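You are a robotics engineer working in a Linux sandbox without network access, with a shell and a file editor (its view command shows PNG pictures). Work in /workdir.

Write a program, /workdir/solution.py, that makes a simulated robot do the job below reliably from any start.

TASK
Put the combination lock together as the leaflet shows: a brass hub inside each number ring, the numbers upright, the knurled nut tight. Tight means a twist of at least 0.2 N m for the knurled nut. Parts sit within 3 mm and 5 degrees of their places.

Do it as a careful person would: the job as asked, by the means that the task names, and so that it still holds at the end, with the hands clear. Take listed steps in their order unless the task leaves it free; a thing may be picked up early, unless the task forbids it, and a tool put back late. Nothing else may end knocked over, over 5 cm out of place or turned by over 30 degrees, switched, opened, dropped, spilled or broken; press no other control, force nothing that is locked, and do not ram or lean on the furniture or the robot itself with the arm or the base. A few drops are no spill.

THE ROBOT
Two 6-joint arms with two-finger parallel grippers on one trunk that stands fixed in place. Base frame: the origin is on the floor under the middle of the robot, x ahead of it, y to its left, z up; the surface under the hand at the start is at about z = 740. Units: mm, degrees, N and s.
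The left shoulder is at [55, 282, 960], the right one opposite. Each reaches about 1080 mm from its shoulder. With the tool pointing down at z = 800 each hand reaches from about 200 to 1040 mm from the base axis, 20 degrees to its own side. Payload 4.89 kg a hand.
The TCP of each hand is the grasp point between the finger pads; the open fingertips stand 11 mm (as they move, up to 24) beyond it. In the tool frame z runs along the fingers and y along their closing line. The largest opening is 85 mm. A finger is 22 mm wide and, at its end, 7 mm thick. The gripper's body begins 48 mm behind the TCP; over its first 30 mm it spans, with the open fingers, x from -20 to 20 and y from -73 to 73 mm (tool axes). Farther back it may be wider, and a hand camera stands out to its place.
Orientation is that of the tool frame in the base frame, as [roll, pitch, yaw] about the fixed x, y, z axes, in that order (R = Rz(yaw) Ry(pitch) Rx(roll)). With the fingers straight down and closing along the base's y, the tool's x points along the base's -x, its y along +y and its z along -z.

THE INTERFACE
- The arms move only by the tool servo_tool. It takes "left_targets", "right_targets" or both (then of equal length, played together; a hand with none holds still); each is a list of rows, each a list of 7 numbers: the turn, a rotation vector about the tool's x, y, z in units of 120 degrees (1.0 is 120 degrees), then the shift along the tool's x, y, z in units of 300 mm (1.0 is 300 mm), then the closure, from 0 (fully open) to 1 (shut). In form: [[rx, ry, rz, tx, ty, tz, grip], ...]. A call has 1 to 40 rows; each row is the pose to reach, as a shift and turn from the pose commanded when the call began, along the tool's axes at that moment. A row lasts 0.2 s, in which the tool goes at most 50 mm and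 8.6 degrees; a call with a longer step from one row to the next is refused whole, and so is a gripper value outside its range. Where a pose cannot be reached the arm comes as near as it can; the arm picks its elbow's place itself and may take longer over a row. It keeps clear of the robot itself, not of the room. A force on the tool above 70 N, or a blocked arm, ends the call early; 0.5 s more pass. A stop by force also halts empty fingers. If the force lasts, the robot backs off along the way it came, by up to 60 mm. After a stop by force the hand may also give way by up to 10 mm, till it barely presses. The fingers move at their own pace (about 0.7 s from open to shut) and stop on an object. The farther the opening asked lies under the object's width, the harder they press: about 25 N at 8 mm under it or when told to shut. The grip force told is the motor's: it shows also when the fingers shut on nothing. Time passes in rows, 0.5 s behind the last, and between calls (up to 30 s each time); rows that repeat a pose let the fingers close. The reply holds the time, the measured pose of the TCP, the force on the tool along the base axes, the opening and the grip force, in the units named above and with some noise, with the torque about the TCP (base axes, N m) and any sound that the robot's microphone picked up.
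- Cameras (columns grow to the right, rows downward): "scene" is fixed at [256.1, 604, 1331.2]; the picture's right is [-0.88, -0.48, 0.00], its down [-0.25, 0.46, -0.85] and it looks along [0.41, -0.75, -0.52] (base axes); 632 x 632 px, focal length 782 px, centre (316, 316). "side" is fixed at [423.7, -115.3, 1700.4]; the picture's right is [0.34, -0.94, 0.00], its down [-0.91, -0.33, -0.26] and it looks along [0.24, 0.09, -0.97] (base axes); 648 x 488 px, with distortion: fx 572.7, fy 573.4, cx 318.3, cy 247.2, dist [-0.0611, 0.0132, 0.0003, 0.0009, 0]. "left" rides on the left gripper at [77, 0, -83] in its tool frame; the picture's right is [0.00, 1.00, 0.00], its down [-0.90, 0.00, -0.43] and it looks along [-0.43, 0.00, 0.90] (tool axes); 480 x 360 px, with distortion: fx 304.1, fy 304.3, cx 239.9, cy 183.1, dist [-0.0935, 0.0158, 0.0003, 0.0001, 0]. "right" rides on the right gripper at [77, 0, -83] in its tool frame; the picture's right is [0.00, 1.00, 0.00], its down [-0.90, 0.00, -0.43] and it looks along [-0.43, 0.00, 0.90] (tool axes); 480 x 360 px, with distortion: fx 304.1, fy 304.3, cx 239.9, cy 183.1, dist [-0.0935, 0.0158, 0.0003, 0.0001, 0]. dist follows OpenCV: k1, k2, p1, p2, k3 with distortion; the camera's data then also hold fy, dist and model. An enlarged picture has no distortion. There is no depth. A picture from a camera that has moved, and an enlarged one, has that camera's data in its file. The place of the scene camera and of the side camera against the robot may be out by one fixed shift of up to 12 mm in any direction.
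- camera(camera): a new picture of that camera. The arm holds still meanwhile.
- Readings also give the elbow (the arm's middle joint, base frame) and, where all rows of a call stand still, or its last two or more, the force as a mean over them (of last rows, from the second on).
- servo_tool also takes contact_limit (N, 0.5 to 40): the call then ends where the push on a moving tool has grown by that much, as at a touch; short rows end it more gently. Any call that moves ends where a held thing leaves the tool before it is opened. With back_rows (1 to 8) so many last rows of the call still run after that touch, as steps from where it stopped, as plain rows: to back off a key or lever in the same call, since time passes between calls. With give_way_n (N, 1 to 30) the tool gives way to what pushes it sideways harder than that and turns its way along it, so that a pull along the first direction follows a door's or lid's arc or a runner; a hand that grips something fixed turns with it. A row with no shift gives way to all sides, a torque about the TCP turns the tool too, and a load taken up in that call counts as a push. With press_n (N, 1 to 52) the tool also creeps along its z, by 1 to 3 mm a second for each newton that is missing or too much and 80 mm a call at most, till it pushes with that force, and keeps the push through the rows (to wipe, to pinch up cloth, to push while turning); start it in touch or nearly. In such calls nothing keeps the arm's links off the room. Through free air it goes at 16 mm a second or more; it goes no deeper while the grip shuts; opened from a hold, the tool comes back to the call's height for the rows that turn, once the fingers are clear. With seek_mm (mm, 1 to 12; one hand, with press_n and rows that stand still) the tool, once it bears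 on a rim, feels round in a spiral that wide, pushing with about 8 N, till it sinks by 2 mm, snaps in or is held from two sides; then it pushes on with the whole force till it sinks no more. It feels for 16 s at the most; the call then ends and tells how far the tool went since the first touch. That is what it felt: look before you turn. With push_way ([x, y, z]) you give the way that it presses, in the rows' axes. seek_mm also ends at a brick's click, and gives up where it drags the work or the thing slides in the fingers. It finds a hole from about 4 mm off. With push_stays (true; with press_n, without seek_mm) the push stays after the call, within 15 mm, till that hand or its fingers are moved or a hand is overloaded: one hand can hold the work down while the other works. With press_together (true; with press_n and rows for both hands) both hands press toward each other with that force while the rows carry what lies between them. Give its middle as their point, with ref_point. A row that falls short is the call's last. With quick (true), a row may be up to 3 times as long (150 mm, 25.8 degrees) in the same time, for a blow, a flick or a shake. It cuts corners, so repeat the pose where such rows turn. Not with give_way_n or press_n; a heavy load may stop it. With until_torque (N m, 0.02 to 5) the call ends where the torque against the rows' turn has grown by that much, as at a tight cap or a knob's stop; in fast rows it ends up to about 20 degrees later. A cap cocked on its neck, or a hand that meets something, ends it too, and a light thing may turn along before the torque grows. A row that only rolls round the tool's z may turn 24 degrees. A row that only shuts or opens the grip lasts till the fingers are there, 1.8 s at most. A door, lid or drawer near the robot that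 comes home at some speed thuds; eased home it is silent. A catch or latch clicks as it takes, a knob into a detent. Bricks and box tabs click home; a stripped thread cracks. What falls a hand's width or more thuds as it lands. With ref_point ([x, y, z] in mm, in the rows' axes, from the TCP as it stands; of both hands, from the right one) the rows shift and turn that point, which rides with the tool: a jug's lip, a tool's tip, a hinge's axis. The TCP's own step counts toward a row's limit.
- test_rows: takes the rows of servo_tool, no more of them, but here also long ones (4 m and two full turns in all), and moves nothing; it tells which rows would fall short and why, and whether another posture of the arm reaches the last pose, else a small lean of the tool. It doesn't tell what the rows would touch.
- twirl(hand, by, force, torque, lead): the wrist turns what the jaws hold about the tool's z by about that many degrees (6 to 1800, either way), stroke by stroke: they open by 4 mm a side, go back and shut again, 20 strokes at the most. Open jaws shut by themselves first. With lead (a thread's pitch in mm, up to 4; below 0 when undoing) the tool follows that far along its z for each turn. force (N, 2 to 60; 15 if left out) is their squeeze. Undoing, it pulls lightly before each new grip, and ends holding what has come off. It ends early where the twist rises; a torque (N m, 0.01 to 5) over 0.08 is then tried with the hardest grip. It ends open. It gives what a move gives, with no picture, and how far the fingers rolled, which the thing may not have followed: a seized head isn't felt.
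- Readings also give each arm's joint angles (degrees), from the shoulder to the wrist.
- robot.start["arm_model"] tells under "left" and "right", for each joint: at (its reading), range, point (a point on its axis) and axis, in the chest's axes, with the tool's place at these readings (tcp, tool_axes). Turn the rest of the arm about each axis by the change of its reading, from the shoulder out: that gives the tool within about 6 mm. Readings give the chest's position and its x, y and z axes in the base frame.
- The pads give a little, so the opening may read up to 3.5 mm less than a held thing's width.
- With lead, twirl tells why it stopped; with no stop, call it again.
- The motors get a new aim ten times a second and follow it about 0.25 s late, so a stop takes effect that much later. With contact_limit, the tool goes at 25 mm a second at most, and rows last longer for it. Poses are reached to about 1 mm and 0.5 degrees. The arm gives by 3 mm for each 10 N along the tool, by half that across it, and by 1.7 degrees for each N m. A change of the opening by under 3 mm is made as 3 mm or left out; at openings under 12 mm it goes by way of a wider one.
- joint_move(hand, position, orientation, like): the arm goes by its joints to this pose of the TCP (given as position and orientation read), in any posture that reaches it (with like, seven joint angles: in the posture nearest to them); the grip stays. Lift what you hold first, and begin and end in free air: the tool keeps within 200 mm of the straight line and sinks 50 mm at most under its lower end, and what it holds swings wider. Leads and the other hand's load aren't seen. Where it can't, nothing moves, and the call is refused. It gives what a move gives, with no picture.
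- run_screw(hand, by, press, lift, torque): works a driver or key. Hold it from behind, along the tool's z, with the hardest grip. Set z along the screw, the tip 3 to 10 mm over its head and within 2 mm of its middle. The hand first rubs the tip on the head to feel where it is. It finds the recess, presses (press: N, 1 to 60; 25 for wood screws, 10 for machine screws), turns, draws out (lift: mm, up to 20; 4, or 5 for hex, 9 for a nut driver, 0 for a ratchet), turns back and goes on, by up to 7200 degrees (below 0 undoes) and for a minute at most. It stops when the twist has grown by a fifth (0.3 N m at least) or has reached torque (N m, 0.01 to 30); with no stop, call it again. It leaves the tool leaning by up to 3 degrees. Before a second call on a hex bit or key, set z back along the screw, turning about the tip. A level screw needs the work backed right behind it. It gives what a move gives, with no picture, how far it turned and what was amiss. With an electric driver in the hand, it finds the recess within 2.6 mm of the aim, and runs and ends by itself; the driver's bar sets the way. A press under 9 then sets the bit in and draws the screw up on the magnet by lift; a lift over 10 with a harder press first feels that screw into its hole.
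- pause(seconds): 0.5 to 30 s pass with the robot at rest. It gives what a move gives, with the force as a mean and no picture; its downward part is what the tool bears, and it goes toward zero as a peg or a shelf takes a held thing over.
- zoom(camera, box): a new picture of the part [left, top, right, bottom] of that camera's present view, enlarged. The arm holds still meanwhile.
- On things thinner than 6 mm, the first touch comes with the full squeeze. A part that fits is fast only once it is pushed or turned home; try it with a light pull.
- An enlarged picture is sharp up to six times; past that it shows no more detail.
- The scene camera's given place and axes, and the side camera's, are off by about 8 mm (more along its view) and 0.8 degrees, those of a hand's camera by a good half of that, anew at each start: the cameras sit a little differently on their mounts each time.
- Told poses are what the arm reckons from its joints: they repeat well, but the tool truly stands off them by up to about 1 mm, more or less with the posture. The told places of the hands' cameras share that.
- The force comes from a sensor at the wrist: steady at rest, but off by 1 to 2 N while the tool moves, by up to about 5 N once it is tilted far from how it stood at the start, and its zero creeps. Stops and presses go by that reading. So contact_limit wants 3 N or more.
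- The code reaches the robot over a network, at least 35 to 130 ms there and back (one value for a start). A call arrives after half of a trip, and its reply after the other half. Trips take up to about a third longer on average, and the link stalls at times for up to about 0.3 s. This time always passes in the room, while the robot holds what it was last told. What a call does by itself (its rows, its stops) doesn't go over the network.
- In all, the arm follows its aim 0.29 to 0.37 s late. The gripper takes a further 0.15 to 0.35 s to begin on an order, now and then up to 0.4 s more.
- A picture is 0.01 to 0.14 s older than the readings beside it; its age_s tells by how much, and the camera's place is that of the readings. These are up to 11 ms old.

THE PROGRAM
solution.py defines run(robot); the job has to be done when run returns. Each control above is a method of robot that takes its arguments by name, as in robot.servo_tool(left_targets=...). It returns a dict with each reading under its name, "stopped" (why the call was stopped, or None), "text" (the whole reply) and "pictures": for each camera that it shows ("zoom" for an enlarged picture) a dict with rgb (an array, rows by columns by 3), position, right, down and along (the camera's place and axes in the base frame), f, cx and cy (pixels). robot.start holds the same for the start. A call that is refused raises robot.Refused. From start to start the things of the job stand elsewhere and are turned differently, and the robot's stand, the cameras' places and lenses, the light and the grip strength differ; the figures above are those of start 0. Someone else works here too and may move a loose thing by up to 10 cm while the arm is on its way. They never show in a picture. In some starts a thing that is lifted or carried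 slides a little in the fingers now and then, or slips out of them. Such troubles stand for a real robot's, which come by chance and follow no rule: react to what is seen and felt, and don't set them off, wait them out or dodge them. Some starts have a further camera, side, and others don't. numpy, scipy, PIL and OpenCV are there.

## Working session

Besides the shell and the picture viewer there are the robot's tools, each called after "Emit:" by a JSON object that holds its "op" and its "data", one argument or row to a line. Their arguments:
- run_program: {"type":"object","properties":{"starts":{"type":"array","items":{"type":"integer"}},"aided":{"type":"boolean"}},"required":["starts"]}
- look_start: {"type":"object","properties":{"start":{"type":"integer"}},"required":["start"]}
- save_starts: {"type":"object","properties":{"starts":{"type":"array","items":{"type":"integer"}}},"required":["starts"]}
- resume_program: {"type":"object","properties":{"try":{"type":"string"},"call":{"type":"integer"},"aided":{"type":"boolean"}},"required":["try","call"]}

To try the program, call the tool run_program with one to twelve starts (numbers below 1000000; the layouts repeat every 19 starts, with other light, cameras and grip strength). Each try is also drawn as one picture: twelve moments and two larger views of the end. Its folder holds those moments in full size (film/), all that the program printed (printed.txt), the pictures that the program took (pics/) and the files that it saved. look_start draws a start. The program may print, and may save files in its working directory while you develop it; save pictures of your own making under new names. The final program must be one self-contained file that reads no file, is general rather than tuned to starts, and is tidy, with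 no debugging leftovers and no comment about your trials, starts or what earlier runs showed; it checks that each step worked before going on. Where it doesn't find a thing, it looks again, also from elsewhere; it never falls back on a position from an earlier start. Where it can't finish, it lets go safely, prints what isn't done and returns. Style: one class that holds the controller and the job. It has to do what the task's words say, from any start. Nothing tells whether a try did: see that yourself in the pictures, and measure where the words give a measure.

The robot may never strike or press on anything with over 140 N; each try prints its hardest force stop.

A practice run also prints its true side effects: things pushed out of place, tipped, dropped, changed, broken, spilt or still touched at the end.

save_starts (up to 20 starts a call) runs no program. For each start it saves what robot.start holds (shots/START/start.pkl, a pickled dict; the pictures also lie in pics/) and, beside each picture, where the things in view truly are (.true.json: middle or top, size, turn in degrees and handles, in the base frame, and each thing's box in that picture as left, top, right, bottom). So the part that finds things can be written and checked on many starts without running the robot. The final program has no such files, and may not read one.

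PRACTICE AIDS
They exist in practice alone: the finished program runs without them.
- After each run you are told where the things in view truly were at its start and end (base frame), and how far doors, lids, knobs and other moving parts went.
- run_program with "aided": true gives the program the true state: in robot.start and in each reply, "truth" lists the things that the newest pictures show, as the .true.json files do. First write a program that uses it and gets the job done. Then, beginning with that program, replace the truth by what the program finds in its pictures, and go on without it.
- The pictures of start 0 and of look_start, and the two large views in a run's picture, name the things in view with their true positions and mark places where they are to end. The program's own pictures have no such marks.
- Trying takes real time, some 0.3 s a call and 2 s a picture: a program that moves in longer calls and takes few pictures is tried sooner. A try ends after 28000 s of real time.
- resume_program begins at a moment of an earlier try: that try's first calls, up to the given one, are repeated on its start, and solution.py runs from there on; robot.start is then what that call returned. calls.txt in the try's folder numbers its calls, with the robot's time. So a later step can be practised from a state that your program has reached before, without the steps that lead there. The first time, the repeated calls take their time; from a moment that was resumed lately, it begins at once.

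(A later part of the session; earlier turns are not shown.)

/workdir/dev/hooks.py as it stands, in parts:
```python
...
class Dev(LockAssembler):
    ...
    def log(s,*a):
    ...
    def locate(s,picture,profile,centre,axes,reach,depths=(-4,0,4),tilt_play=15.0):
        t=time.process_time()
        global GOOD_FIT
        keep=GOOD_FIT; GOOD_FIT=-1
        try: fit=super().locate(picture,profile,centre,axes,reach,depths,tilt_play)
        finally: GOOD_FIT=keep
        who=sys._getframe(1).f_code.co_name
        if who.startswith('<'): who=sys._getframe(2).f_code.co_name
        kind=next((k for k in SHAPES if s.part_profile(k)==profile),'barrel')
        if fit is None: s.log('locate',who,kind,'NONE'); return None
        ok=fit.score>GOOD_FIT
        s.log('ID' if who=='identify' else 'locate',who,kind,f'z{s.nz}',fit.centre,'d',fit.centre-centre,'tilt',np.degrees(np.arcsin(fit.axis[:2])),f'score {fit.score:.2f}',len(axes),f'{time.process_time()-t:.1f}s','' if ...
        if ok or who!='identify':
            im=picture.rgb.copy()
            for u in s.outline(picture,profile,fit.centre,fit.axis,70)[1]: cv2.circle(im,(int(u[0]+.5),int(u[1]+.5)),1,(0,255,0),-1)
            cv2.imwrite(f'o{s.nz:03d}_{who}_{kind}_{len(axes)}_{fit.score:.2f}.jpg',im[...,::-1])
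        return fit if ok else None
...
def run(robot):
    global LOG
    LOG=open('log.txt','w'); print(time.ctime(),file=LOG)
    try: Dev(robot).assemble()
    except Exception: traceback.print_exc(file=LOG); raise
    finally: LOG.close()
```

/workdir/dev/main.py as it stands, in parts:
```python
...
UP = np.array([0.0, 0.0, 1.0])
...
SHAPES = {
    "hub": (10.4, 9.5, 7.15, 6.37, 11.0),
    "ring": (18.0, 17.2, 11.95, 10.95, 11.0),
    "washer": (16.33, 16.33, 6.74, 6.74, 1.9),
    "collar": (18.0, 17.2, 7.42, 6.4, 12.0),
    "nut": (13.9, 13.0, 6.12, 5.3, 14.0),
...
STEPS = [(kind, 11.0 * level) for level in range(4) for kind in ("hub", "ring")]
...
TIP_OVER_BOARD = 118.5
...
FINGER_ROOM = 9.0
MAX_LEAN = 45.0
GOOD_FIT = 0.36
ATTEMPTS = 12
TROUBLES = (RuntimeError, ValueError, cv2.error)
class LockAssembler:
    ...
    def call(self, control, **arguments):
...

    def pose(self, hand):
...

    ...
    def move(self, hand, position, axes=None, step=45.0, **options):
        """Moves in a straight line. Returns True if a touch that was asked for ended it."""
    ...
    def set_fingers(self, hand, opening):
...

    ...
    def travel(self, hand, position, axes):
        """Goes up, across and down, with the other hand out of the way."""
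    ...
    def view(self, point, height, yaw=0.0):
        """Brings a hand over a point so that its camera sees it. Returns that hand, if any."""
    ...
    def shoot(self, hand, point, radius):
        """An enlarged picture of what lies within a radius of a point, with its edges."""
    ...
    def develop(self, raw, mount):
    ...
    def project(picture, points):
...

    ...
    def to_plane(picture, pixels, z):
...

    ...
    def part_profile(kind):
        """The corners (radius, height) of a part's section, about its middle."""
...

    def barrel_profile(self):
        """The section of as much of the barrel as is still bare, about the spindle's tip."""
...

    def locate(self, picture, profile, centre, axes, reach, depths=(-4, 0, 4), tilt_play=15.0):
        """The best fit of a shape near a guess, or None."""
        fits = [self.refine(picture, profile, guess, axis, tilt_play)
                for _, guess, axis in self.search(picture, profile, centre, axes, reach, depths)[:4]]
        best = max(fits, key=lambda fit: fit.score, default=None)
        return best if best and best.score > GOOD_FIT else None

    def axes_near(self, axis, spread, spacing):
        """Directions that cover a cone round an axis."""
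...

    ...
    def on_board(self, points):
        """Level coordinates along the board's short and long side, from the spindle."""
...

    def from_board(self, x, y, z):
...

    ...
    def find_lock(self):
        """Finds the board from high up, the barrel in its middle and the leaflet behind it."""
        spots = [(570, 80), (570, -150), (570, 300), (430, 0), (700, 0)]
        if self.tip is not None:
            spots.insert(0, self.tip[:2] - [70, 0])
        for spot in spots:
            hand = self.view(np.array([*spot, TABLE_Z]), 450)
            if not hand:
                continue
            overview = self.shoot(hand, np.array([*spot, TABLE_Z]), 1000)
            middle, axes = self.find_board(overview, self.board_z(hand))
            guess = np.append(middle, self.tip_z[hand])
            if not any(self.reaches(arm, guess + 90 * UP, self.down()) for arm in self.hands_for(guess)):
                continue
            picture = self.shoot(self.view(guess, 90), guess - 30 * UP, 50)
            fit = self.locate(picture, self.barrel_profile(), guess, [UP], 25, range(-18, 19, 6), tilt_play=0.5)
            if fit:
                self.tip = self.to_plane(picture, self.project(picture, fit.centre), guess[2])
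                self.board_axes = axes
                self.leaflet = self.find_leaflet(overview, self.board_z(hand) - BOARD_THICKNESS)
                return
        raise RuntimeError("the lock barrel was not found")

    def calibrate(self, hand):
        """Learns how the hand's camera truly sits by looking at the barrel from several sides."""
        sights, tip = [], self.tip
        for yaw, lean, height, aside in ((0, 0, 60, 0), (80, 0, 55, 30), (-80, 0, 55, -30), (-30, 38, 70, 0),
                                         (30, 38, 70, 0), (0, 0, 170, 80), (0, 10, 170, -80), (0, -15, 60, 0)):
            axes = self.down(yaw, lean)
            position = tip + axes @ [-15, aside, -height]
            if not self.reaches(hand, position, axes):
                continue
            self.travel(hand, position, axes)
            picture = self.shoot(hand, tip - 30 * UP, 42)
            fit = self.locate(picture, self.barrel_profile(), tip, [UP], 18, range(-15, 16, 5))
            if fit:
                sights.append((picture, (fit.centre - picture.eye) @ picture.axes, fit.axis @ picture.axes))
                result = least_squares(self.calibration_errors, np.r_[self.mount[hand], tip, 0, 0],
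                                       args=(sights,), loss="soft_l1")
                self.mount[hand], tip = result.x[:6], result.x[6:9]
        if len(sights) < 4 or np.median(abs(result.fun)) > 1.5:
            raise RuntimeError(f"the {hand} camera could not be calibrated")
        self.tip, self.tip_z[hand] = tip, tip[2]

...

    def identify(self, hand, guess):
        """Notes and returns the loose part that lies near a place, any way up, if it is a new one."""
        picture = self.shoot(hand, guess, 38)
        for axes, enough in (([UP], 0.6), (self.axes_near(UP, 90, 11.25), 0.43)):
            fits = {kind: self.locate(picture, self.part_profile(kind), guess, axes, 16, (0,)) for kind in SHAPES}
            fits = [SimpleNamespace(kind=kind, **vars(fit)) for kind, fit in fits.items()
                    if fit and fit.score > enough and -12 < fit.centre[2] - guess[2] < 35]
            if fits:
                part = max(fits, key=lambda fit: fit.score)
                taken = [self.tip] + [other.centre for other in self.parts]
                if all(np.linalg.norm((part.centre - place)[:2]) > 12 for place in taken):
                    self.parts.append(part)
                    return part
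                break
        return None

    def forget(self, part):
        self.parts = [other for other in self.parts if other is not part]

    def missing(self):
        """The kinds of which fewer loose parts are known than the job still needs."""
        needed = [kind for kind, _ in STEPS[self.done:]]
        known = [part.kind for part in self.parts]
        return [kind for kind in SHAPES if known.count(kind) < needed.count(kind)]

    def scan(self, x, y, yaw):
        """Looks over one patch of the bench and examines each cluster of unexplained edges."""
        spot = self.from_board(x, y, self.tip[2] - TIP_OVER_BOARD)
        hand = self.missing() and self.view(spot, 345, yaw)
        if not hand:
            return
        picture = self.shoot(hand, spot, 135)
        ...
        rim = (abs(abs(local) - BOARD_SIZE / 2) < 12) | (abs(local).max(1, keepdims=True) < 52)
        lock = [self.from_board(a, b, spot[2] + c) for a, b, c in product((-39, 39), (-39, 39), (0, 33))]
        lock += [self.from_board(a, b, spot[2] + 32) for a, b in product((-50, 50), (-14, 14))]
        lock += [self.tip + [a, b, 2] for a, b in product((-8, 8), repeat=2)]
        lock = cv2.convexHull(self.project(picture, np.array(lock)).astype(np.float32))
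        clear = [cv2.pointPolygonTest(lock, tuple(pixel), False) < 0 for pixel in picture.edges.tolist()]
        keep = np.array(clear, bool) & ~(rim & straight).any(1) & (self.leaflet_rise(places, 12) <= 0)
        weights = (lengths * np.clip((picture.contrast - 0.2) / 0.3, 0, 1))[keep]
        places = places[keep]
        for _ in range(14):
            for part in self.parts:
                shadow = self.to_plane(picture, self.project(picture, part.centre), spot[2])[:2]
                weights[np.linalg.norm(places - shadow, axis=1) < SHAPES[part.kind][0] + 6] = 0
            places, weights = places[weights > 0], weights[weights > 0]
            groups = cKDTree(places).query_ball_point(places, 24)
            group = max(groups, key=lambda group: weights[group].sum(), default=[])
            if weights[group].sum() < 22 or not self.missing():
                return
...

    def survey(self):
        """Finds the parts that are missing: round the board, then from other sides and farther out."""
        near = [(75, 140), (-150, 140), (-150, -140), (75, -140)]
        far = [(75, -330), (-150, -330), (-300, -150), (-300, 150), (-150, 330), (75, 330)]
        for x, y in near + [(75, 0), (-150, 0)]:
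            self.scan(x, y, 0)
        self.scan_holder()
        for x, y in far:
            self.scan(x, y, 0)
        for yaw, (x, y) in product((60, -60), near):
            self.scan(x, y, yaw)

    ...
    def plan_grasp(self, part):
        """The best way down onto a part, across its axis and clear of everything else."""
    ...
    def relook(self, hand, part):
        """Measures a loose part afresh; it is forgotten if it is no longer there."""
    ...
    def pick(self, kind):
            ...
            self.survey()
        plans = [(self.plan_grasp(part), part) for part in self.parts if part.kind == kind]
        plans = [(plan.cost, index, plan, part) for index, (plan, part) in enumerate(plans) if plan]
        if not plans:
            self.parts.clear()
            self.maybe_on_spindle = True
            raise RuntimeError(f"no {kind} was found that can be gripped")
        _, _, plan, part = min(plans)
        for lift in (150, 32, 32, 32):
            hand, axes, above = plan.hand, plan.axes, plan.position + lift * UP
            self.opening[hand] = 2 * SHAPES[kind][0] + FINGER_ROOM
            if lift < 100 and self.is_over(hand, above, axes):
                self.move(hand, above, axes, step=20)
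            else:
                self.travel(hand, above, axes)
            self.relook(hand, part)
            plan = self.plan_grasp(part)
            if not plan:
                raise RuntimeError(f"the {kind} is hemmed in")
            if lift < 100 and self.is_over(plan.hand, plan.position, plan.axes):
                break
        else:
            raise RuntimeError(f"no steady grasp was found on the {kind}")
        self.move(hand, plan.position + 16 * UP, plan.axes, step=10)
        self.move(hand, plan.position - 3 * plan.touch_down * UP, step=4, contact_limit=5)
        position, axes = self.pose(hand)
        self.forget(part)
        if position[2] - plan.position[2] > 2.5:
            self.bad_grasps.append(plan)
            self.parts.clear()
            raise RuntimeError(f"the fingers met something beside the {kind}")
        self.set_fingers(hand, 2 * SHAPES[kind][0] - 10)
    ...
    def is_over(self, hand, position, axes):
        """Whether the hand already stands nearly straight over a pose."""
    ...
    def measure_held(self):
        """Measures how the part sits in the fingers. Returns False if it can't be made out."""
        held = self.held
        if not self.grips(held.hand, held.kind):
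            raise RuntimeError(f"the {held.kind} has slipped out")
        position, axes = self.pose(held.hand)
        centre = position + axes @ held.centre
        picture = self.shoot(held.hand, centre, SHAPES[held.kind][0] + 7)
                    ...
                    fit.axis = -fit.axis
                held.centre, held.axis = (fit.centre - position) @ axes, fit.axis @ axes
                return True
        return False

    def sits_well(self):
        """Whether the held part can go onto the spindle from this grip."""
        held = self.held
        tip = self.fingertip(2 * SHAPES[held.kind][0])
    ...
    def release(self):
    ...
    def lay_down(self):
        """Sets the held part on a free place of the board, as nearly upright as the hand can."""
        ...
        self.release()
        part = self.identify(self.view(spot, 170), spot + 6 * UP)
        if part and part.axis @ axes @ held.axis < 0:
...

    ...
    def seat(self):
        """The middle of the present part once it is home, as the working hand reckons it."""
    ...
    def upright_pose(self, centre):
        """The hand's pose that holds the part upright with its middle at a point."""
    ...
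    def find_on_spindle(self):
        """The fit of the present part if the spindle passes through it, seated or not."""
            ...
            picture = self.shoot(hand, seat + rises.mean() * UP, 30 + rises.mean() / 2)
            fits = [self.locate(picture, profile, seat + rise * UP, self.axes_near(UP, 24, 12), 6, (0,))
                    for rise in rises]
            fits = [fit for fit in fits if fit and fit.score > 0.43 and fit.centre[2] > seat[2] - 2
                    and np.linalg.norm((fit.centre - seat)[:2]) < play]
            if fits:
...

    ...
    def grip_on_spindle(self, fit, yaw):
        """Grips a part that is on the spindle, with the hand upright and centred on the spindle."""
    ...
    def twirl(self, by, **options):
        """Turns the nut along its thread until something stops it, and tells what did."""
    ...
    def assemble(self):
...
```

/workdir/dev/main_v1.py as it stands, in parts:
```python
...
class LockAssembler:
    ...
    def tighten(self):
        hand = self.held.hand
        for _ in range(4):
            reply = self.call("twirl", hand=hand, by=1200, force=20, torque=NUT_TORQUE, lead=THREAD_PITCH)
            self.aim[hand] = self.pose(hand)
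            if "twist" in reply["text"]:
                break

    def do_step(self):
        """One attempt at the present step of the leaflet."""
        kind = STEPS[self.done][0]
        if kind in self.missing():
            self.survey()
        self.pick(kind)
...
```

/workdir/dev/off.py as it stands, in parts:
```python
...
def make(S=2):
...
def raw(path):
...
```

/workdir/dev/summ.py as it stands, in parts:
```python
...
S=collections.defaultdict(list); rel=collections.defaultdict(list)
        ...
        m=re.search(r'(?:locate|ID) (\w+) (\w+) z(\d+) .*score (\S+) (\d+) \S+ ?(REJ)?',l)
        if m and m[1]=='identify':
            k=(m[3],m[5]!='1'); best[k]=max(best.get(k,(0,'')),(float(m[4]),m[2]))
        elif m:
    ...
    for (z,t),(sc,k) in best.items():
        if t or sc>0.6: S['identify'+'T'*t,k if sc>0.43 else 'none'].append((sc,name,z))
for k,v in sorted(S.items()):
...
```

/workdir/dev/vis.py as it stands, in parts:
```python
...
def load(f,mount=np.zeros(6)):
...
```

```bash
cd /workdir && for s in 10 14 7 17; do echo == $s; grep -E 'CAL|LOCK' runs/009_start$s/log.txt | cut -c1-140; grep -E 'HELD|servo_tool' runs/009_start$s/log.txt | awk '/servo_tool/{h=$3} /HELD/{print h,$0}' | cut -c1-140; done; grep -A30 'STEP 10' runs/009_start10/log.txt | cut -c1-250; grep 'locate calibrate' runs/009_start10/log.txt | cut -c1-150
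```

```text
== 10
[6|10s|9] LOCK [598.02  75.68 867.5 ] -0.29999999999999993 (np.int64(790), -150, 294, np.float64(-0.8))
[23|34s|35] CAL left [ 6.96  3.1   3.84  0.37 -0.21 -0.38] [599.76  81.81 868.36]
[41|64s|67] CAL right [ 4.68 -2.49  2.16  0.11  0.02 -0.23] [601.09  80.85 867.41]
[46|74s|78] LOCK [599.73  81.69 868.36] 0.0 (np.int64(790), -158, 287, np.float64(-0.2))
right [81|123s|153] HELD hub True [ 0.08  0.   20.09] -> [ 0.11  0.61 19.95] lean 0.1 -> 0.1 roll 0.2 below -1.6 gap 19.2
left [100|154s|182] HELD ring True [ 0.68 -0.   19.6 ] -> [ 0.42  1.71 19.86] lean 0.2 -> -0.2 roll 0.1 below -2.6 gap 35.9
right [119|184s|212] HELD hub True [-0.02  0.   19.96] -> [-0.51  0.45 19.78] lean 0.2 -> 0.1 roll -0.3 below -1.4 gap 20.7
right [137|210s|237] HELD ring True [ 0.33  0.   19.33] -> [-0.03  0.3  19.46] lean 0.6 -> 0.2 roll -0.3 below -2.2 gap 35.5
right [155|236s|263] HELD hub True [ 0.24  0.   19.95] -> [ 0.14  0.8  20.21] lean 0.5 -> 0.2 roll -0.1 below -1.8 gap 20.4
left [175|268s|292] HELD ring True [ 0.29  0.   19.54] -> [ 0.19  1.62 19.61] lean 0.1 -> -0.3 roll 0.1 below -2.3 gap 35.5
left [193|292s|313] HELD hub True [-0.24 -0.   19.94] -> [-1.1   1.65 20.02] lean 0.1 -> -0.2 roll 0.0 below -1.7 gap 19.6
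left [211|317s|333] HELD ring True [-0.4  -0.   19.84] -> [-1.2   1.57 19.42] lean 12.4 -> 11.8 roll -1.7 below -0.0 gap 35.5
left [229|341s|354] HELD washer True [-0.49  0.   19.18] -> [-0.14  1.38 19.07] lean -0.3 -> 0.0 roll 0.1 below 3.1 gap 32.9
left [248|366s|386] HELD collar True [-0.57 -0.   19.05] -> [-0.49  1.24 18.82] lean -0.3 -> -0.3 roll 0.2 below -2.0 gap 35.1
right [267|395s|432] HELD nut True [ 2.2  -0.   20.23] -> [ 1.37  0.59 19.87] lean 0.0 -> 1.2 roll 0.1 below -3.2 gap 25.9
right [271|399s|440] HELD nut True [ 1.37  0.59 19.87] -> [ 1.53  0.72 19.35] lean 1.2 -> 1.4 roll 0.1 below -2.7 gap 25.9
== 14
[6|10s|9] LOCK [646.86 130.38 867.5 ] 0.10000000000000009 (np.int64(816), -26, 419, np.float64(-1.4))
[23|36s|36] CAL left [ 0.87  2.69  3.82 -0.25 -0.4  -0.12] [650.82 129.73 867.5 ]
[39|65s|67] CAL right [ 4.12  1.93  5.5   0.35  0.31 -0.29] [650.2  128.75 867.98]
[44|75s|78] LOCK [650.89 129.78 867.5 ] 0.0 (np.int64(823), -40, 408, np.float64(-1.0))
left [78|122s|151] HELD hub True [-0.16 -0.   20.59] -> [-0.11 -0.34 20.67] lean -0.2 -> 0.7 roll 0.0 below -2.2 gap 19.2
left [96|150s|178] HELD ring True [ 0.1  -0.   19.31] -> [-0.75 -0.35 19.19] lean 0.3 -> 0.7 roll -0.3 below -1.8 gap 33.6
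left [114|177s|204] HELD hub True [ 0.31 -0.   20.23] -> [ 0.   -0.34 20.22] lean 0.1 -> -0.1 roll 0.0 below -1.9 gap 20.8
left [132|204s|232] HELD ring True [-0.16  0.   19.38] -> [-0.07 -0.15 19.36] lean 0.0 -> -0.1 roll 0.0 below -2.1 gap 36.0
right [151|237s|264] HELD hub True [ 0.31 -0.   20.52] -> [ 0.17 -1.74 20.07] lean 0.2 -> 0.0 roll 0.1 below -1.7 gap 20.8
left [170|268s|293] HELD ring True [-0.01 -0.   18.96] -> [-0.08 -0.13 19.04] lean 0.4 -> -0.0 roll 0.0 below -1.8 gap 36.0
left [188|294s|314] HELD hub True [ 4.38  0.   20.25] -> [ 3.52 -0.67 21.22] lean 23.9 -> 23.3 roll 1.5 below -0.5 gap 19.6
left [207|326s|344] HELD ring True [-0.07  0.   19.14] -> [-0.73 -0.14 19.62] lean 0.5 -> -0.0 roll 0.3 below -2.4 gap 36.0
left [225|351s|369] HELD washer True [ 0.18  0.   18.78] -> [ 0.67 -0.28 17.92] lean -0.2 -> 0.3 roll 0.4 below 4.3 gap 32.9
left [243|377s|403] HELD collar True [-0.07  0.   18.21] -> [-0.14 -0.48 18.44] lean 0.2 -> -0.4 roll 0.5 below -1.6 gap 34.4
left [261|403s|444] HELD nut True [-0.19  0.   18.48] -> [-0.29 -0.25 19.04] lean -0.1 -> 0.3 roll -0.4 below -2.5 gap 25.9
left [265|407s|450] HELD nut True [-0.29 -0.25 19.04] -> [-0.09 -0.25 18.93] lean 0.3 -> 0.5 roll -0.3 below -2.4 gap 25.9
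== 7
[6|11s|10] LOCK [747.47  26.07 867.5 ] 0.0 (np.int64(939), -183, 264, np.float64(0.7))
[23|35s|37] CAL left [ 4.46  3.52  9.33  0.27 -0.32 -0.26] [750.36  29.53 867.88]
[37|63s|66] CAL right [-0.08 -3.55  1.37  0.16 -0.37  0.45] [749.12  30.   867.91]
[42|72s|76] LOCK [750.29  29.74 867.88] 0.30000000000000004 (np.int64(936), -189, 254, np.float64(1.3))
left [79|132s|161] HELD hub True [ 1.09  0.   20.61] -> [ 1.55 -0.77 20.81] lean 0.4 -> 0.1 roll 0.3 below -2.5 gap 19.2
left [97|158s|187] HELD ring True [-0.02 -0.   19.68] -> [ 0.18 -0.94 19.64] lean -0.1 -> 0.1 roll 0.1 below -2.4 gap 36.0
right [116|191s|216] HELD hub True [-0.01 -0.   20.82] -> [ 0.83  0.05 20.67] lean -0.2 -> -0.3 roll -0.3 below -2.3 gap 19.2
left [135|222s|249] HELD ring True [-0.2  -0.   19.02] -> [-0.34 -0.59 19.4 ] lean 0.1 -> -0.2 roll -0.1 below -2.1 gap 35.3
left [153|248s|273] HELD hub True [ 0.91 -0.   22.22] -> [ 0.85 -0.4  23.1 ] lean 15.1 -> 15.0 roll 0.3 below -2.4 gap 20.8
left [171|274s|299] HELD ring True [ 0.02 -0.   19.57] -> [-0.5  -0.5  19.93] lean 0.1 -> -0.2 roll 0.2 below -2.7 gap 36.0
right [207|332s|344] HELD hub True [-0.11 -0.   20.15] -> [-0.08 -0.52 20.22] lean 0.1 -> -0.5 roll 0.2 below -1.8 gap 19.2
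right [225|357s|370] HELD ring True [-0.04 -0.   19.04] -> [-0.25 -0.44 19.24] lean 0.2 -> -0.8 roll 0.4 below -1.9 gap 33.2
left [244|387s|405] HELD washer True [ 0.09  0.   19.4 ] -> [ 0.54 -0.35 18.23] lean -0.8 -> 0.3 roll -1.1 below 4.0 gap 32.9
right [264|417s|442] HELD collar True [-0.07 -0.   18.41] -> [-0.28 -0.16 18.6 ] lean -0.3 -> -0.2 roll 0.1 below -1.8 gap 35.3
right [282|442s|477] HELD nut True [ 1.04  0.   18.11] -> [ 0.52  0.06 18.62] lean 0.1 -> 0.0 roll 0.1 below -2.1 gap 27.9
right [286|446s|484] HELD nut True [ 0.52  0.06 18.62] -> [ 0.98 -0.12 18.1 ] lean 0.0 -> 0.2 roll 0.1 below -1.6 gap 27.9
== 17
[6|10s|9] LOCK [594.34  33.45 867.5 ] 0.40000000000000013 (np.int64(784), -191, 251, np.float64(0.4))
[23|34s|33] CAL left [-1.47  4.72  4.53  0.12 -0.42  0.23] [599.19  30.41 867.59]
[45|68s|70] CAL right [  0.22   7.   -11.65  -0.29  -0.24   0.15] [600.57  31.07 867.42]
[50|77s|80] LOCK [598.77  30.36 867.59] 0.0 (np.int64(787), -191, 252, np.float64(0.0))
left [85|122s|145] HELD hub True [-0.41  0.   20.2 ] -> [-0.39  0.7  20.48] lean 0.0 -> -0.4 roll -0.4 below -2.1 gap 20.9
left [103|151s|174] HELD ring True [-0.19 -0.   18.65] -> [-0.6   0.51 19.1 ] lean 0.1 -> -0.6 roll 0.1 below -1.8 gap 34.3
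right [122|181s|203] HELD hub True [ 0.09  0.   20.09] -> [-0.36  1.03 20.4 ] lean 0.2 -> 1.0 roll 0.3 below -1.9 gap 19.1
left [141|213s|235] HELD ring True [-0.29 -0.   19.45] -> [-0.43  0.1  20.17] lean 0.0 -> -0.2 roll 0.0 below -2.9 gap 36.1
right [161|244s|265] HELD hub True [ 0.05  0.   19.79] -> [ 0.17  1.11 19.98] lean 0.1 -> -0.0 roll 0.0 below -1.6 gap 20.9
left [181|277s|296] HELD ring True [-0.02 -0.   19.38] -> [-0.23  0.69 19.52] lean 0.4 -> -0.0 roll -0.2 below -2.3 gap 35.6
right [231|358s|362] HELD hub True [ 0.28  0.   20.7 ] -> [ 0.9   1.04 20.8 ] lean -0.0 -> 0.1 roll -0.0 below -2.5 gap 20.5
right [251|396s|410] HELD ring True [-0.46  0.   20.95] -> [-1.7   1.   20.56] lean -7.2 -> -7.4 roll 0.1 below -2.3 gap 33.2
left [270|424s|444] HELD washer True [-0.04 -0.   19.76] -> [ 0.31  0.77 19.02] lean -0.1 -> 0.0 roll -0.5 below 3.1 gap 32.8
left [289|450s|470] HELD collar True [-0.21 -0.   18.65] -> [-0.36  0.54 18.65] lean -0.2 -> -0.1 roll -0.0 below -1.9 gap 35.6
left [308|474s|500] HELD nut True [ 0.04  0.   18.55] -> [-0.32  0.38 19.44] lean -0.1 -> -0.2 roll -0.2 below -2.9 gap 27.3
left [312|478s|506] HELD nut True [-0.32  0.38 19.44] -> [-0.1   0.59 19.21] lean -0.2 -> 0.2 roll -0.3 below -2.7 gap 26.8
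[255|375s|409] ==== STEP 10 nut
[255|375s|409] plan nut [ 474.77 -136.37  753.79] right cost 0.0 yaw 0 lean 41 in hand [-0.   -0.   18.47] 0.0s
[258|381s|415] locate relook nut z90 [ 475.21 -136.61  753.54] d [ 0.44 -0.24 -0.24] tilt [-40.92  -0.15] score 0.43 8 0.2s 
[258|381s|415] plan nut [ 475.21 -136.61  753.54] right cost 0.0 yaw 0 lean 41 in hand [-0.   -0.   18.47] 0.0s
[260|383s|418] locate relook nut z91 [ 475.41 -137.43  753.29] d [ 0.2  -0.81 -0.25] tilt [-41.    -0.14] score 0.73 8 0.3s 
[260|383s|418] plan nut [ 475.41 -137.43  753.29] right cost 0.5 yaw 0 lean 41 in hand [ 1.46 -0.   20.14] 0.0s
[262|387s|421]    servo_tool right [463.8, -137.4, 770.0] [179.8, 41.0, 180.0] F [2.3, 0.9, 0.6] M [-0.13, 0.28, -0.16] gap 37.4 [] None
[267|395s|432] locate measure_held nut z92 [630.1   82.68 893.42] d [0.83 0.59 0.36] tilt [1.01 0.11] score 0.51 5 0.3s 
[267|395s|432] HELD nut True [ 2.2  -0.   20.23] -> [ 1.37  0.59 19.87] lean 0.0 -> 1.2 roll 0.1 below -3.2 gap 25.9
[268|395s|433] locate measure_tip barrel z93 [601.67  80.49 866.97] d [ 1.68 -1.14 -0.44] tilt [-0.03  0.02] score 0.61 1 0.0s 
[270|399s|439]    servo_tool right [602.7, 80.0, 892.5] [-179.9, 1.1, -179.9] F [-0.3, -0.8, -0.4] M [0.06, -0.04, -0.03] gap 25.9 ['stopped in row 4 (right hand): the force on the tool changed'] 
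[271|399s|440] locate measure_held nut z94 [601.54  80.68 873.12] d [-0.17  0.13  0.52] tilt [0.29 0.16] score 0.55 5 0.3s 
[271|399s|440] HELD nut True [ 1.37  0.59 19.87] -> [ 1.53  0.72 19.35] lean 1.2 -> 1.4 roll 0.1 below -2.7 gap 25.9
[271|399s|440] RELEASE nut over seat [0.04 0.18 9.72] F [-0.3, -0.8, -0.4]
[275|403s|446] locate find_on_spindle nut z95 [602.82  79.82 868.09] d [ 1.32 -0.69  4.68] tilt [-2.02 -0.49] score 0.10 1 0.1s REJ
[276|403s|447] locate find_on_spindle nut z96 [601.57  80.05 872.46] d [ 0.07 -0.45  9.05] tilt [ 0.01 -0.39] score 0.62 21 0.2s 
[276|403s|447] locate find_on_spindle nut z96 [601.35  80.04 872.76] d [-0.15 -0.47  4.35] tilt [ 0.34 -0.19] score 0.69 21 0.2s 
[276|403s|447] locate find_on_spindle nut z96 [601.33  80.04 872.77] d [-0.17 -0.47 -0.64] tilt [ 0.39 -0.17] score 0.69 21 0.3s 
[276|403s|447] locate find_on_spindle nut z96 [601.33  80.04 872.77] d [-0.17 -0.47 -5.64] tilt [ 0.39 -0.17] score 0.69 21 0.2s 
[279|408s|451]    servo_tool right [601.5, 80.9, 891.6] [-180.0, 0.0, -179.9] F [-0.2, 0.0, 0.2] M [-0.01, -0.02, -0.03] gap 37.4 [] None
[281|479s|583]    twirl right [600.1, 80.4, 889.5] [-179.9, 0.1, 60.2] F [-0.8, 0.4, -0.4] M [-0.07, -0.09, -0.02] gap 39.2 ['fingers rolled: 1020.0', 'strokes: 7'] None
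[282|544s|706]    twirl right [600.1, 80.2, 887.5] [-179.9, 0.0, 60.8] F [0.2, 0.5, -0.1] M [-0.07, 0.03, -0.02] gap 39.2 ['fingers rolled: 900.0', 'strokes: 6'] None
[283|582s|772]    twirl right [600.0, 80.0, 886.8] [-179.7, -0.3, -168.1] F [0.1, 0.5, -0.8] M [-0.08, 0.0, -0.03] gap 39.2 ['fingers rolled: 263.0', 'strokes: 4', 'stopped: the twist at the wrist rose to the torque asked for'] the twist at the wrist
[283|582s|772] RELEASE nut over seat [-1.58 -0.63  4.43] F [0.1, 0.5, -0.8]
[287|585s|777] locate find_on_spindle nut z97 [601.28  80.84 863.9 ] d [-0.23  0.33  0.5 ] tilt [ 0.45 -0.02] score 0.68 1 0.1s 
[287|585s|777] result True
[8|12s|11] locate calibrate barrel z3 [596.19  75.56 870.95] d [-1.82 -0.13  3.45] tilt [-0.4  -0.33] score 0.59 1 0.2s 
[10|15s|13] locate calibrate barrel z4 [605.89  76.13 870.41] d [10.58  1.31 -0.18] tilt [-0.04 -0.15] score 0.69 1 0.2s 
[13|22s|18] locate calibrate barrel z5 [599.71  81.54 868.74] d [-0.12 -0.26 -0.01] tilt [-0.02 -0.06] score 0.64 1 0.2s 
[15|24s|22] locate calibrate barrel z6 [599.49  81.88 868.31] d [-0.23  0.05 -0.56] tilt [-0.14  0.09] score 0.70 1 0.3s 
[17|27s|26] locate calibrate barrel z7 [600.41  81.8  867.87] d [0.67 0.03 0.1 ] tilt [-0.08 -0.19] score 0.67 1 0.3s 
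[19|30s|29] locate calibrate barrel z8 [599.33  82.19 868.3 ] d [-0.45  0.38  0.05] tilt [0.1  0.01] score 0.70 1 0.2s 
[21|32s|31] locate calibrate barrel z9 [599.07  81.91 868.63] d [-0.69  0.01  0.3 ] tilt [-0.02 -0.12] score 0.72 1 0.3s 
[23|34s|35] locate calibrate barrel z10 [599.76  81.67 868.92] d [ 0.02 -0.17  0.53] tilt [ 0.11 -0.04] score 0.59 1 0.2s 
[26|42s|42] locate calibrate barrel z11 [602.03  77.24 870.56] d [ 2.26 -4.57  2.2 ] tilt [-0.91  0.8 ] score 0.39 1 0.2s 
[28|45s|45] locate calibrate barrel z12 [603.98  79.99 869.11] d [ 3.98  0.95 -0.51] tilt [0.91 0.42] score 0.69 1 0.2s 
[31|51s|52] locate calibrate barrel z13 [601.2   79.61 868.8 ] d [-0.22 -2.25 -0.  ] tilt [ 0.11 -0.96] score 0.66 1 0.2s 
[33|54s|55] locate calibrate barrel z14 [599.63  81.61 869.89] d [-1.33 -0.22 -0.86] tilt [0.45 0.81] score 0.70 1 0.3s 
[35|57s|59] locate calibrate barrel z15 [601.07  80.32 867.77] d [ 0.11 -0.72 -0.16] tilt [ 0.04 -0.18] score 0.66 1 0.3s 
[37|60s|62] locate calibrate barrel z16 [601.09  81.57 867.51] d [ 0.03  0.66 -0.06] tilt [ 0.27 -0.15] score 0.72 1 0.2s 
[39|62s|65] locate calibrate barrel z17 [600.42  80.68 867.74] d [-0.62 -0.29  0.16] tilt [ 0.14 -0.18] score 0.73 1 0.2s 
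[41|64s|67] locate calibrate barrel z18 [601.45  80.81 868.11] d [ 0.41 -0.05  0.41] tilt [ 0.19 -0.14] score 0.57 1 0.2s 
```

```bash
cd /workdir/runs && python3 ../dev/mont.py 3 480 009_start10/o011* 009_start14/o011* 009_start7/o038*hub_184* 009_start10/o090* 009_start7/o053* 009_start14/o051*
```

```text
(no output)
```

View /tmp/m.png

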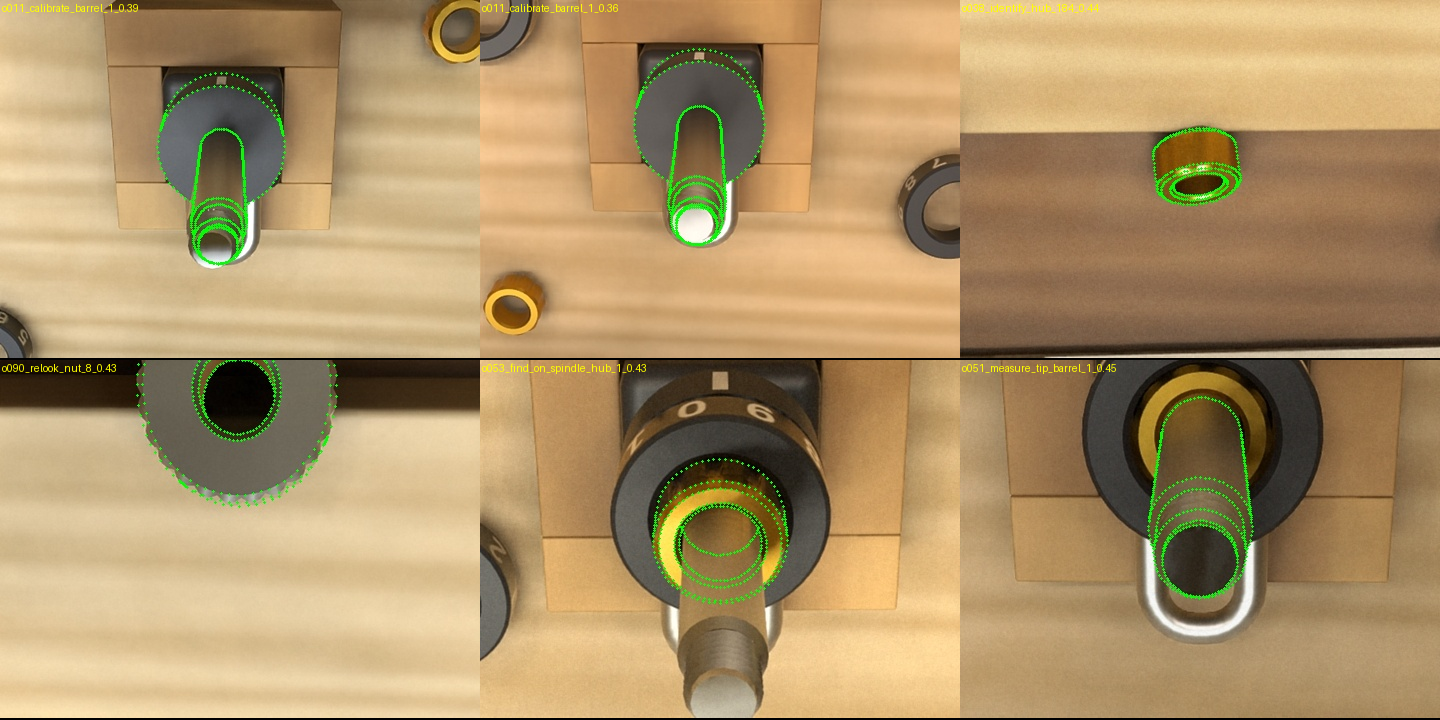

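```bash
cd /workdir && cat > dev/ed.py <<'EOF'
P='/workdir/dev/main.py'
s=open(P).read()
def rep(a,b,n=1):
    global s
    assert s.count(a)==n,(s.count(a),a)
    s=s.replace(a,b)
def between(a,b,new):
    global s
    i=s.index(a); j=s.index(b,i) if b else len(s)
    s=s[:i]+new+s[j:]
def save():
    import ast; ast.parse(s); open(P,'w').write(s)
EOF
python3 - <<'EOF'
import sys; sys.path.insert(0,'dev')
from ed import *
between("    def identify(self","    def forget",'''    def identify(self, hand, guess):
        """The best fit of any kind of part near a place, any way up, or None."""
        picture, best = self.shoot(hand, guess, 38), None
        for axes in ([UP], self.axes_near(UP, 90, 11.25)):
            for kind in SHAPES:
                fit = self.locate(picture, self.part_profile(kind), guess, axes, 16, (0,))
                if fit and -15 < fit.centre[2] - guess[2] < 35 and not (best and best.score > fit.score):
                    best = SimpleNamespace(kind=kind, **vars(fit))
            if best and best.score > SURE_FIT:
                break
        return best

    def note(self, part):
        """Adds a part to the known loose ones unless its place is taken."""
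        taken = [self.tip] + [other.centre for other in self.parts]
        if all(np.linalg.norm((part.centre - place)[:2]) > 12 for place in taken):
            self.parts.append(part)
            on_bar = part.kind == "washer" and part.centre[2] > self.tip[2] - TIP_OVER_BOARD + 6
            if on_bar and self.washer_bar is None:
                self.washer_bar = self.on_board(part.centre)

    def examine(self, guess, yaw=0.0):
        """Looks at a place from close by, and notes and returns the part that lies there."""
        hand = self.view(guess, 170, yaw)
        part = hand and self.identify(hand, guess)
        if not part or part.score < FAIR_FIT:
            return None
        self.note(part)
        return part

''')
rep("GOOD_FIT = 0.36\n","POOR_FIT, FAIR_FIT, SURE_FIT = 0.34, 0.42, 0.58\n")
rep("best.score > GOOD_FIT","best.score > POOR_FIT")
rep("fit.score > 0.43","fit.score > FAIR_FIT")
between("        places = places[keep]\n","    def survey",'''        places, doubtful = places[keep], []
        for _ in range(14):
            for part in self.parts + doubtful:
                shadow = self.to_plane(picture, self.project(picture, part.centre), spot[2])[:2]
                weights[np.linalg.norm(places - shadow, axis=1) < SHAPES[part.kind][0] + 6] = 0
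            places, weights = places[weights > 0], weights[weights > 0]
            groups = cKDTree(places).query_ball_point(places, 24)
            group = max(groups, key=lambda group: weights[group].sum(), default=[])
            if weights[group].sum() < 22 or not self.missing():
                break
            guess = np.append(np.average(places[group], 0, weights[group]), spot[2] + 2)
            part = self.identify(hand, guess)
            weights[np.linalg.norm(places - guess[:2], axis=1) < (12 if part else 24)] = 0
            if part and part.score > SURE_FIT:
                self.note(part)
            elif part:
                doubtful.append(part)
        for part in doubtful:
            if self.missing():
                self.examine(part.centre)

    def scan_holder(self):
        """Looks on and beside the block that holds the barrel, where a scan is blind."""
        for x, y in product((34, 0, -34), repeat=2):
            if (x or y) and self.missing():
                self.examine(self.from_board(x, y, self.tip[2] - TIP_OVER_BOARD + 18),
                             np.clip(np.degrees(np.arctan2(-y, -x)), -90, 90))

''')
rep("self.identify(self.view(spot, 170), spot + 6 * UP)","self.examine(spot + 6 * UP)")
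between("        for lift in (150, 32, 32, 32):","        else:\n            raise RuntimeError(f\"no steady",'''        for _ in range(4):
            hand, axes, above = plan.hand, plan.axes, plan.position + 32 * UP
            self.opening[hand] = 2 * SHAPES[kind][0] + FINGER_ROOM
            self.travel(hand, above, axes)
            self.relook(hand, part)
            plan = self.plan_grasp(part)
            if not plan:
                raise RuntimeError(f"the {kind} is hemmed in")
            if self.is_over(plan.hand, plan.position, plan.axes):
                break
''')
rep("""                held.centre, held.axis = (fit.centre - position) @ axes, fit.axis @ axes
                return True
""","""                held.centre, held.axis = (fit.centre - position) @ axes, fit.axis @ axes
                # The fingers centre what they grip, so a sideways offset is the camera's.
                offset = np.clip(held.centre[1], -2, 2)
                self.mount[held.hand][0] -= offset
                held.centre[1] -= offset
                return True
""")
rep("""            fit = self.locate(picture, self.barrel_profile(), tip, [UP], 18, range(-15, 16, 5))
            if fit:
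""","""            fit = self.locate(picture, self.barrel_profile(), tip, [UP], 18, range(-15, 16, 5), tilt_play=0.3)
            fit = fit and self.locate(picture, self.barrel_profile(), fit.centre, [UP], 3)
            if fit and fit.score > FAIR_FIT:
""")
save()
h=open('dev/hooks.py').read().replace('GOOD_FIT','POOR_FIT')
open('dev/hooks.py','w').write(h)
EOF
cat > /tmp/t.py <<'EOF'
import sys,time; sys.path.insert(0,'/workdir/dev')
from off import *
import main; main.POOR_FIT=-1
A=make()
for run,tip in (('009_start10',[599.76,81.81,868.36]),('009_start14',[650.82,129.73,867.5])):
    z=sorted(glob.glob(f'/workdir/runs/{run}/pics/*_zoom.png'))
    p=A.develop(raw(z[10]),np.zeros(6))
    f=A.locate(p,A.barrel_profile(),np.array(tip),[UP],18,range(-15,16,5),tilt_play=0.3); print(f)
    f=A.locate(p,A.barrel_profile(),f.centre,[UP],3); print(f)
EOF
python3 /tmp/t.py
python3 - <<'EOF'
import pickle
for s in range(19):
    d=pickle.load(open(f'/workdir/shots/{s}/start.pkl','rb')); print(s,d['left_position'],d['right_position'])
EOF
```

```text
namespace(centre=array([602.43,  77.21, 870.5 ]), axis=array([-0.,  0.,  1.]), score=np.float64(0.1501342483004278))
namespace(centre=array([602.91,  75.99, 870.82]), axis=array([-0., -0.,  1.]), score=np.float64(0.6278678273254973))
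namespace(centre=array([648.61, 123.86, 868.73]), axis=array([0., 0., 1.]), score=np.float64(0.20825487855324645))
namespace(centre=array([646.71, 123.6 , 872.5 ]), axis=array([-0.01,  0.  ,  1.  ]), score=np.float64(0.58684784221514))
0 [626.5, 265.8, 1100.9] [634.1, -260.1, 1031.8]
1 [655.7, 232.0, 1032.9] [565.7, -239.6, 1049.5]
2 [525.6, 403.5, 1034.4] [649.8, -184.5, 1025.9]
3 [631.8, 326.0, 1085.4] [537.8, -158.2, 1015.3]
4 [591.7, 387.1, 1118.2] [556.5, -67.0, 1087.6]
5 [534.7, 166.3, 1049.3] [576.4, -289.8, 1034.2]
6 [633.7, 301.5, 1065.6] [567.0, -230.8, 1098.6]
7 [622.2, 192.8, 1105.2] [529.4, -185.2, 1048.7]
8 [597.1, 243.3, 1098.5] [671.1, -332.0, 1069.6]
9 [656.3, 393.8, 1014.1] [554.3, -83.8, 1117.7]
10 [524.5, 198.5, 1073.6] [556.3, -241.9, 1020.8]
11 [535.5, 273.1, 1017.6] [540.4, -149.0, 1098.1]
12 [599.4, 165.8, 1089.4] [634.7, -278.9, 1009.8]
13 [629.5, 245.1, 1106.6] [666.5, -430.7, 1030.4]
14 [618.1, 373.2, 1064.6] [534.5, -170.0, 1074.6]
15 [608.6, 281.8, 1020.7] [546.6, -127.9, 1074.5]
16 [637.9, 323.7, 1108.5] [645.8, -304.6, 1087.6]
17 [605.8, 246.5, 1103.5] [598.6, -303.6, 1036.3]
18 [601.5, 293.9, 1018.9] [527.9, -189.0, 1118.6]
```

```bash
cd /workdir && python3 - <<'EOF'
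import sys; sys.path.insert(0,'dev')
from ed import *
rep("depths=(-4, 0, 4), tilt_play=15.0):","depths=(-4, 0, 4), tilt_play=15.0, enough=POOR_FIT):")
rep("""        return best if best and best.score > POOR_FIT else None
""",'''        return best if best and best.score > enough else None

    def locate_barrel(self, picture, guess):
        """The barrel's outline changes much with its place, so a rough fit is taken as a new guess."""
        profile = self.barrel_profile()
        rough = self.locate(picture, profile, guess, [UP], 25, range(-18, 19, 6), tilt_play=0.3, enough=0)
        return rough and self.locate(picture, profile, rough.centre, [UP], 4)
''')
rep("""            fit = self.locate(picture, self.barrel_profile(), tip, [UP], 18, range(-15, 16, 5), tilt_play=0.3)
            fit = fit and self.locate(picture, self.barrel_profile(), fit.centre, [UP], 3)
""","""            fit = self.locate_barrel(picture, tip)
""")
rep("self.locate(picture, self.barrel_profile(), guess, [UP], 25, range(-18, 19, 6), tilt_play=0.5)","self.locate_barrel(picture, guess)")
rep("""            fits = [self.locate(picture, profile, seat + rise * UP, self.axes_near(UP, 24, 12), 6, (0,))
                    for rise in rises]
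            fits = [fit for fit in fits if fit and fit.score > FAIR_FIT and fit.centre[2] > seat[2] - 2
""","""            fits = [self.locate(picture, profile, seat + rise * UP, self.axes_near(UP, 24, 12), 6, (0,),
                                enough=FAIR_FIT) for rise in rises]
            fits = [fit for fit in fits if fit and fit.centre[2] > seat[2] - 2
""")
save()
h=open('dev/hooks.py').read()
i=h.index("    def locate(s"); j=h.index("        if fit is None: s.log")
h=h[:i]+'''    def locate(s,picture,profile,centre,axes,reach,depths=(-4,0,4),tilt_play=15.0,enough=POOR_FIT):
        t=time.process_time()
        fit=super().locate(picture,profile,centre,axes,reach,depths,tilt_play,-1)
        if enough==0: return fit
        who=sys._getframe(1).f_code.co_name
        if who.startswith('<') or who=='locate_barrel': who=sys._getframe(2).f_code.co_name
        if who=='find_on_spindle' and len(axes)>1: who='thorough'
        if who=='identify' and sys._getframe(2).f_code.co_name=='examine': who='examine'
        kind=next((k for k in SHAPES if s.part_profile(k)==profile),'barrel')
'''+h[j:]
h=h.replace("ok=fit.score>POOR_FIT","ok=fit.score>enough").replace("'ID' if who=='identify' else","'ID' if who in('identify','examine','thorough') else").replace("if ok or who!='identify':","if ok or who not in('identify','examine','thorough'):")
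h=h.replace("Dev(robot).assemble()","(globals().get('Faulty') or Dev)(robot).assemble()")
open('dev/hooks.py','w').write(h)
t=open('dev/summ.py').read()
t=t.replace("if m and m[1]=='identify':\n            k=(m[3],m[5]!='1')","if m and m[1]=='thorough':\n            k=(m[3],'S'); best[k]=max(best.get(k,(0,'')),(float(m[4]),m[2]))\n        elif m and m[1] in('identify','examine'):\n            k=(m[3],('T' if m[5]!='1' else '')+('E' if m[1]=='examine' else ''))")
t=t.replace("if t or sc>0.6: S['identify'+'T'*t,k if sc>0.43 else 'none']","if t not in('','E') or sc>0.58: S['identify'+t,k if sc>0.42 else 'none']").replace("EXC|","EXC|FAULT|")
open('dev/summ.py','w').write(t)
EOF
cat > dev/faults.py <<'EOF'

START_KEYS={(626,634):0,(656,566):1,(526,650):2,(632,538):3,(592,556):4,(535,576):5,(634,567):6,(622,529):7,(597,671):8,(656,554):9,(524,556):10,(536,540):11,(599,635):12,(630,666):13,(618,534):14,(609,547):15,(638,646):16,(606,599):17,(602,528):18}
class Faulty(Dev):
    def __init__(s,robot):
        super().__init__(robot)
        k=np.array([robot.start['left_position'][0],robot.start['right_position'][0]])
        key=min(START_KEYS,key=lambda q:np.abs(k-q).sum())
        s.faults=dict(FAULTS.get(START_KEYS[key],{})) if np.abs(k-key).sum()<2.5 else {}
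        s.rev=False
    def due(s,name):
        if s.faults.get(s.done)==name:
            del s.faults[s.done]; s.log('FAULT',name,STEPS[s.done][0]); return True
    def drop(s):
        s.set_fingers(s.held.hand,60); s.set_fingers(s.held.hand,10); raise RuntimeError('injected')
    def measure_tip(s,hand):
        r=super().measure_tip(hand)
        if s.due('beside'): s.drop()
        if s.due('above'):
            s.maybe_on_spindle=True
            s.move(hand,*s.upright_pose(s.tip+(SHAPES[s.held.kind][4]/2+6)*UP),step=15); s.drop()
        if s.due('offcentre'):
            s.maybe_on_spindle=True
            s.move(hand,*s.upright_pose(s.tip+[3.5,1.5,12]),step=15)
            s.move(hand,*s.upright_pose(s.seat()+[3.5,1.5,12.5]),step=8); s.drop()
        return r
    def read_numbers(s,p,f):
        if not s.rev: return super().read_numbers(p,f)
        return -super().read_numbers(p,SimpleNamespace(centre=f.centre,axis=-f.axis))
    def thread_on(s):
        h=s.held
        if s.due('lift'): s.drop()
        if s.due('travel'):
            p,R=s.upright_pose(np.append(s.tip[:2]+[30,0],s.tip_z[h.hand]+24))
            s.opening[h.hand]=60; s.move(h.hand,p,R); s.set_fingers(h.hand,10); raise RuntimeError('injected')
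        if s.rev and s.sits_well():
            s.log('FAULT ring is now upside down'); s.rev=False; h.axis=-h.axis
            h.axis=-h.axis; s.lay_down(); s.only=None; raise RuntimeError('injected')
        return super().thread_on()
    def pick(s,kind):
        if s.due('flip'):
            s.rev=True
            for p in s.parts:
                if p.kind=='ring': p.axis=-p.axis
        return super().pick(kind)
    def fasten(s):
        r=super().fasten()
        if r and s.due('undo'):
            s.grip_on_spindle(s.find_on_spindle(),0); s.log('undo ->',s.twirl(-1200)); raise RuntimeError('injected')
        if r and s.due('torque'):
            s.grip_on_spindle(s.find_on_spindle(),0); h=s.active; s.set_fingers(h,0)
            for k in range(1,13):
                s.call('servo_tool',**{h+'_targets':[[0,0,0.6/120,0,0,0,1.0]]*3},until_torque=0.45)
                s.log('TQ',s.reading[h+'_orientation'],s.reading[h+'_moment'])
                if abs(s.reading[h+'_moment'][2])>0.33: break
            s.aim[h]=s.pose(h); s.release()
        return r
    def persist(s,a,n): return super().persist(a,n+6)
EOF
cat > /tmp/F.py <<'EOF'
FAULTS={0:{7:'flip'},1:{2:'beside',8:'beside'},3:{1:'beside',10:'beside'},4:{9:'beside',10:'undo'},5:{3:'offcentre',8:'lift',10:'torque'},
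6:{0:'travel',1:'travel',10:'travel'},8:{1:'above',2:'above',8:'above',9:'above',10:'above'},9:{7:'flip',10:'torque'},11:{1:'travel',3:'travel',5:'lift',7:'beside'},
12:{0:'beside',2:'travel',4:'travel',6:'lift'},13:{8:'travel',9:'travel',10:'lift'},15:{}}
EOF
cat dev/main.py dev/hooks.py /tmp/F.py dev/faults.py > solution.py; python3 -c "exec(open('solution.py').read())"
```

```text
(no output)
```

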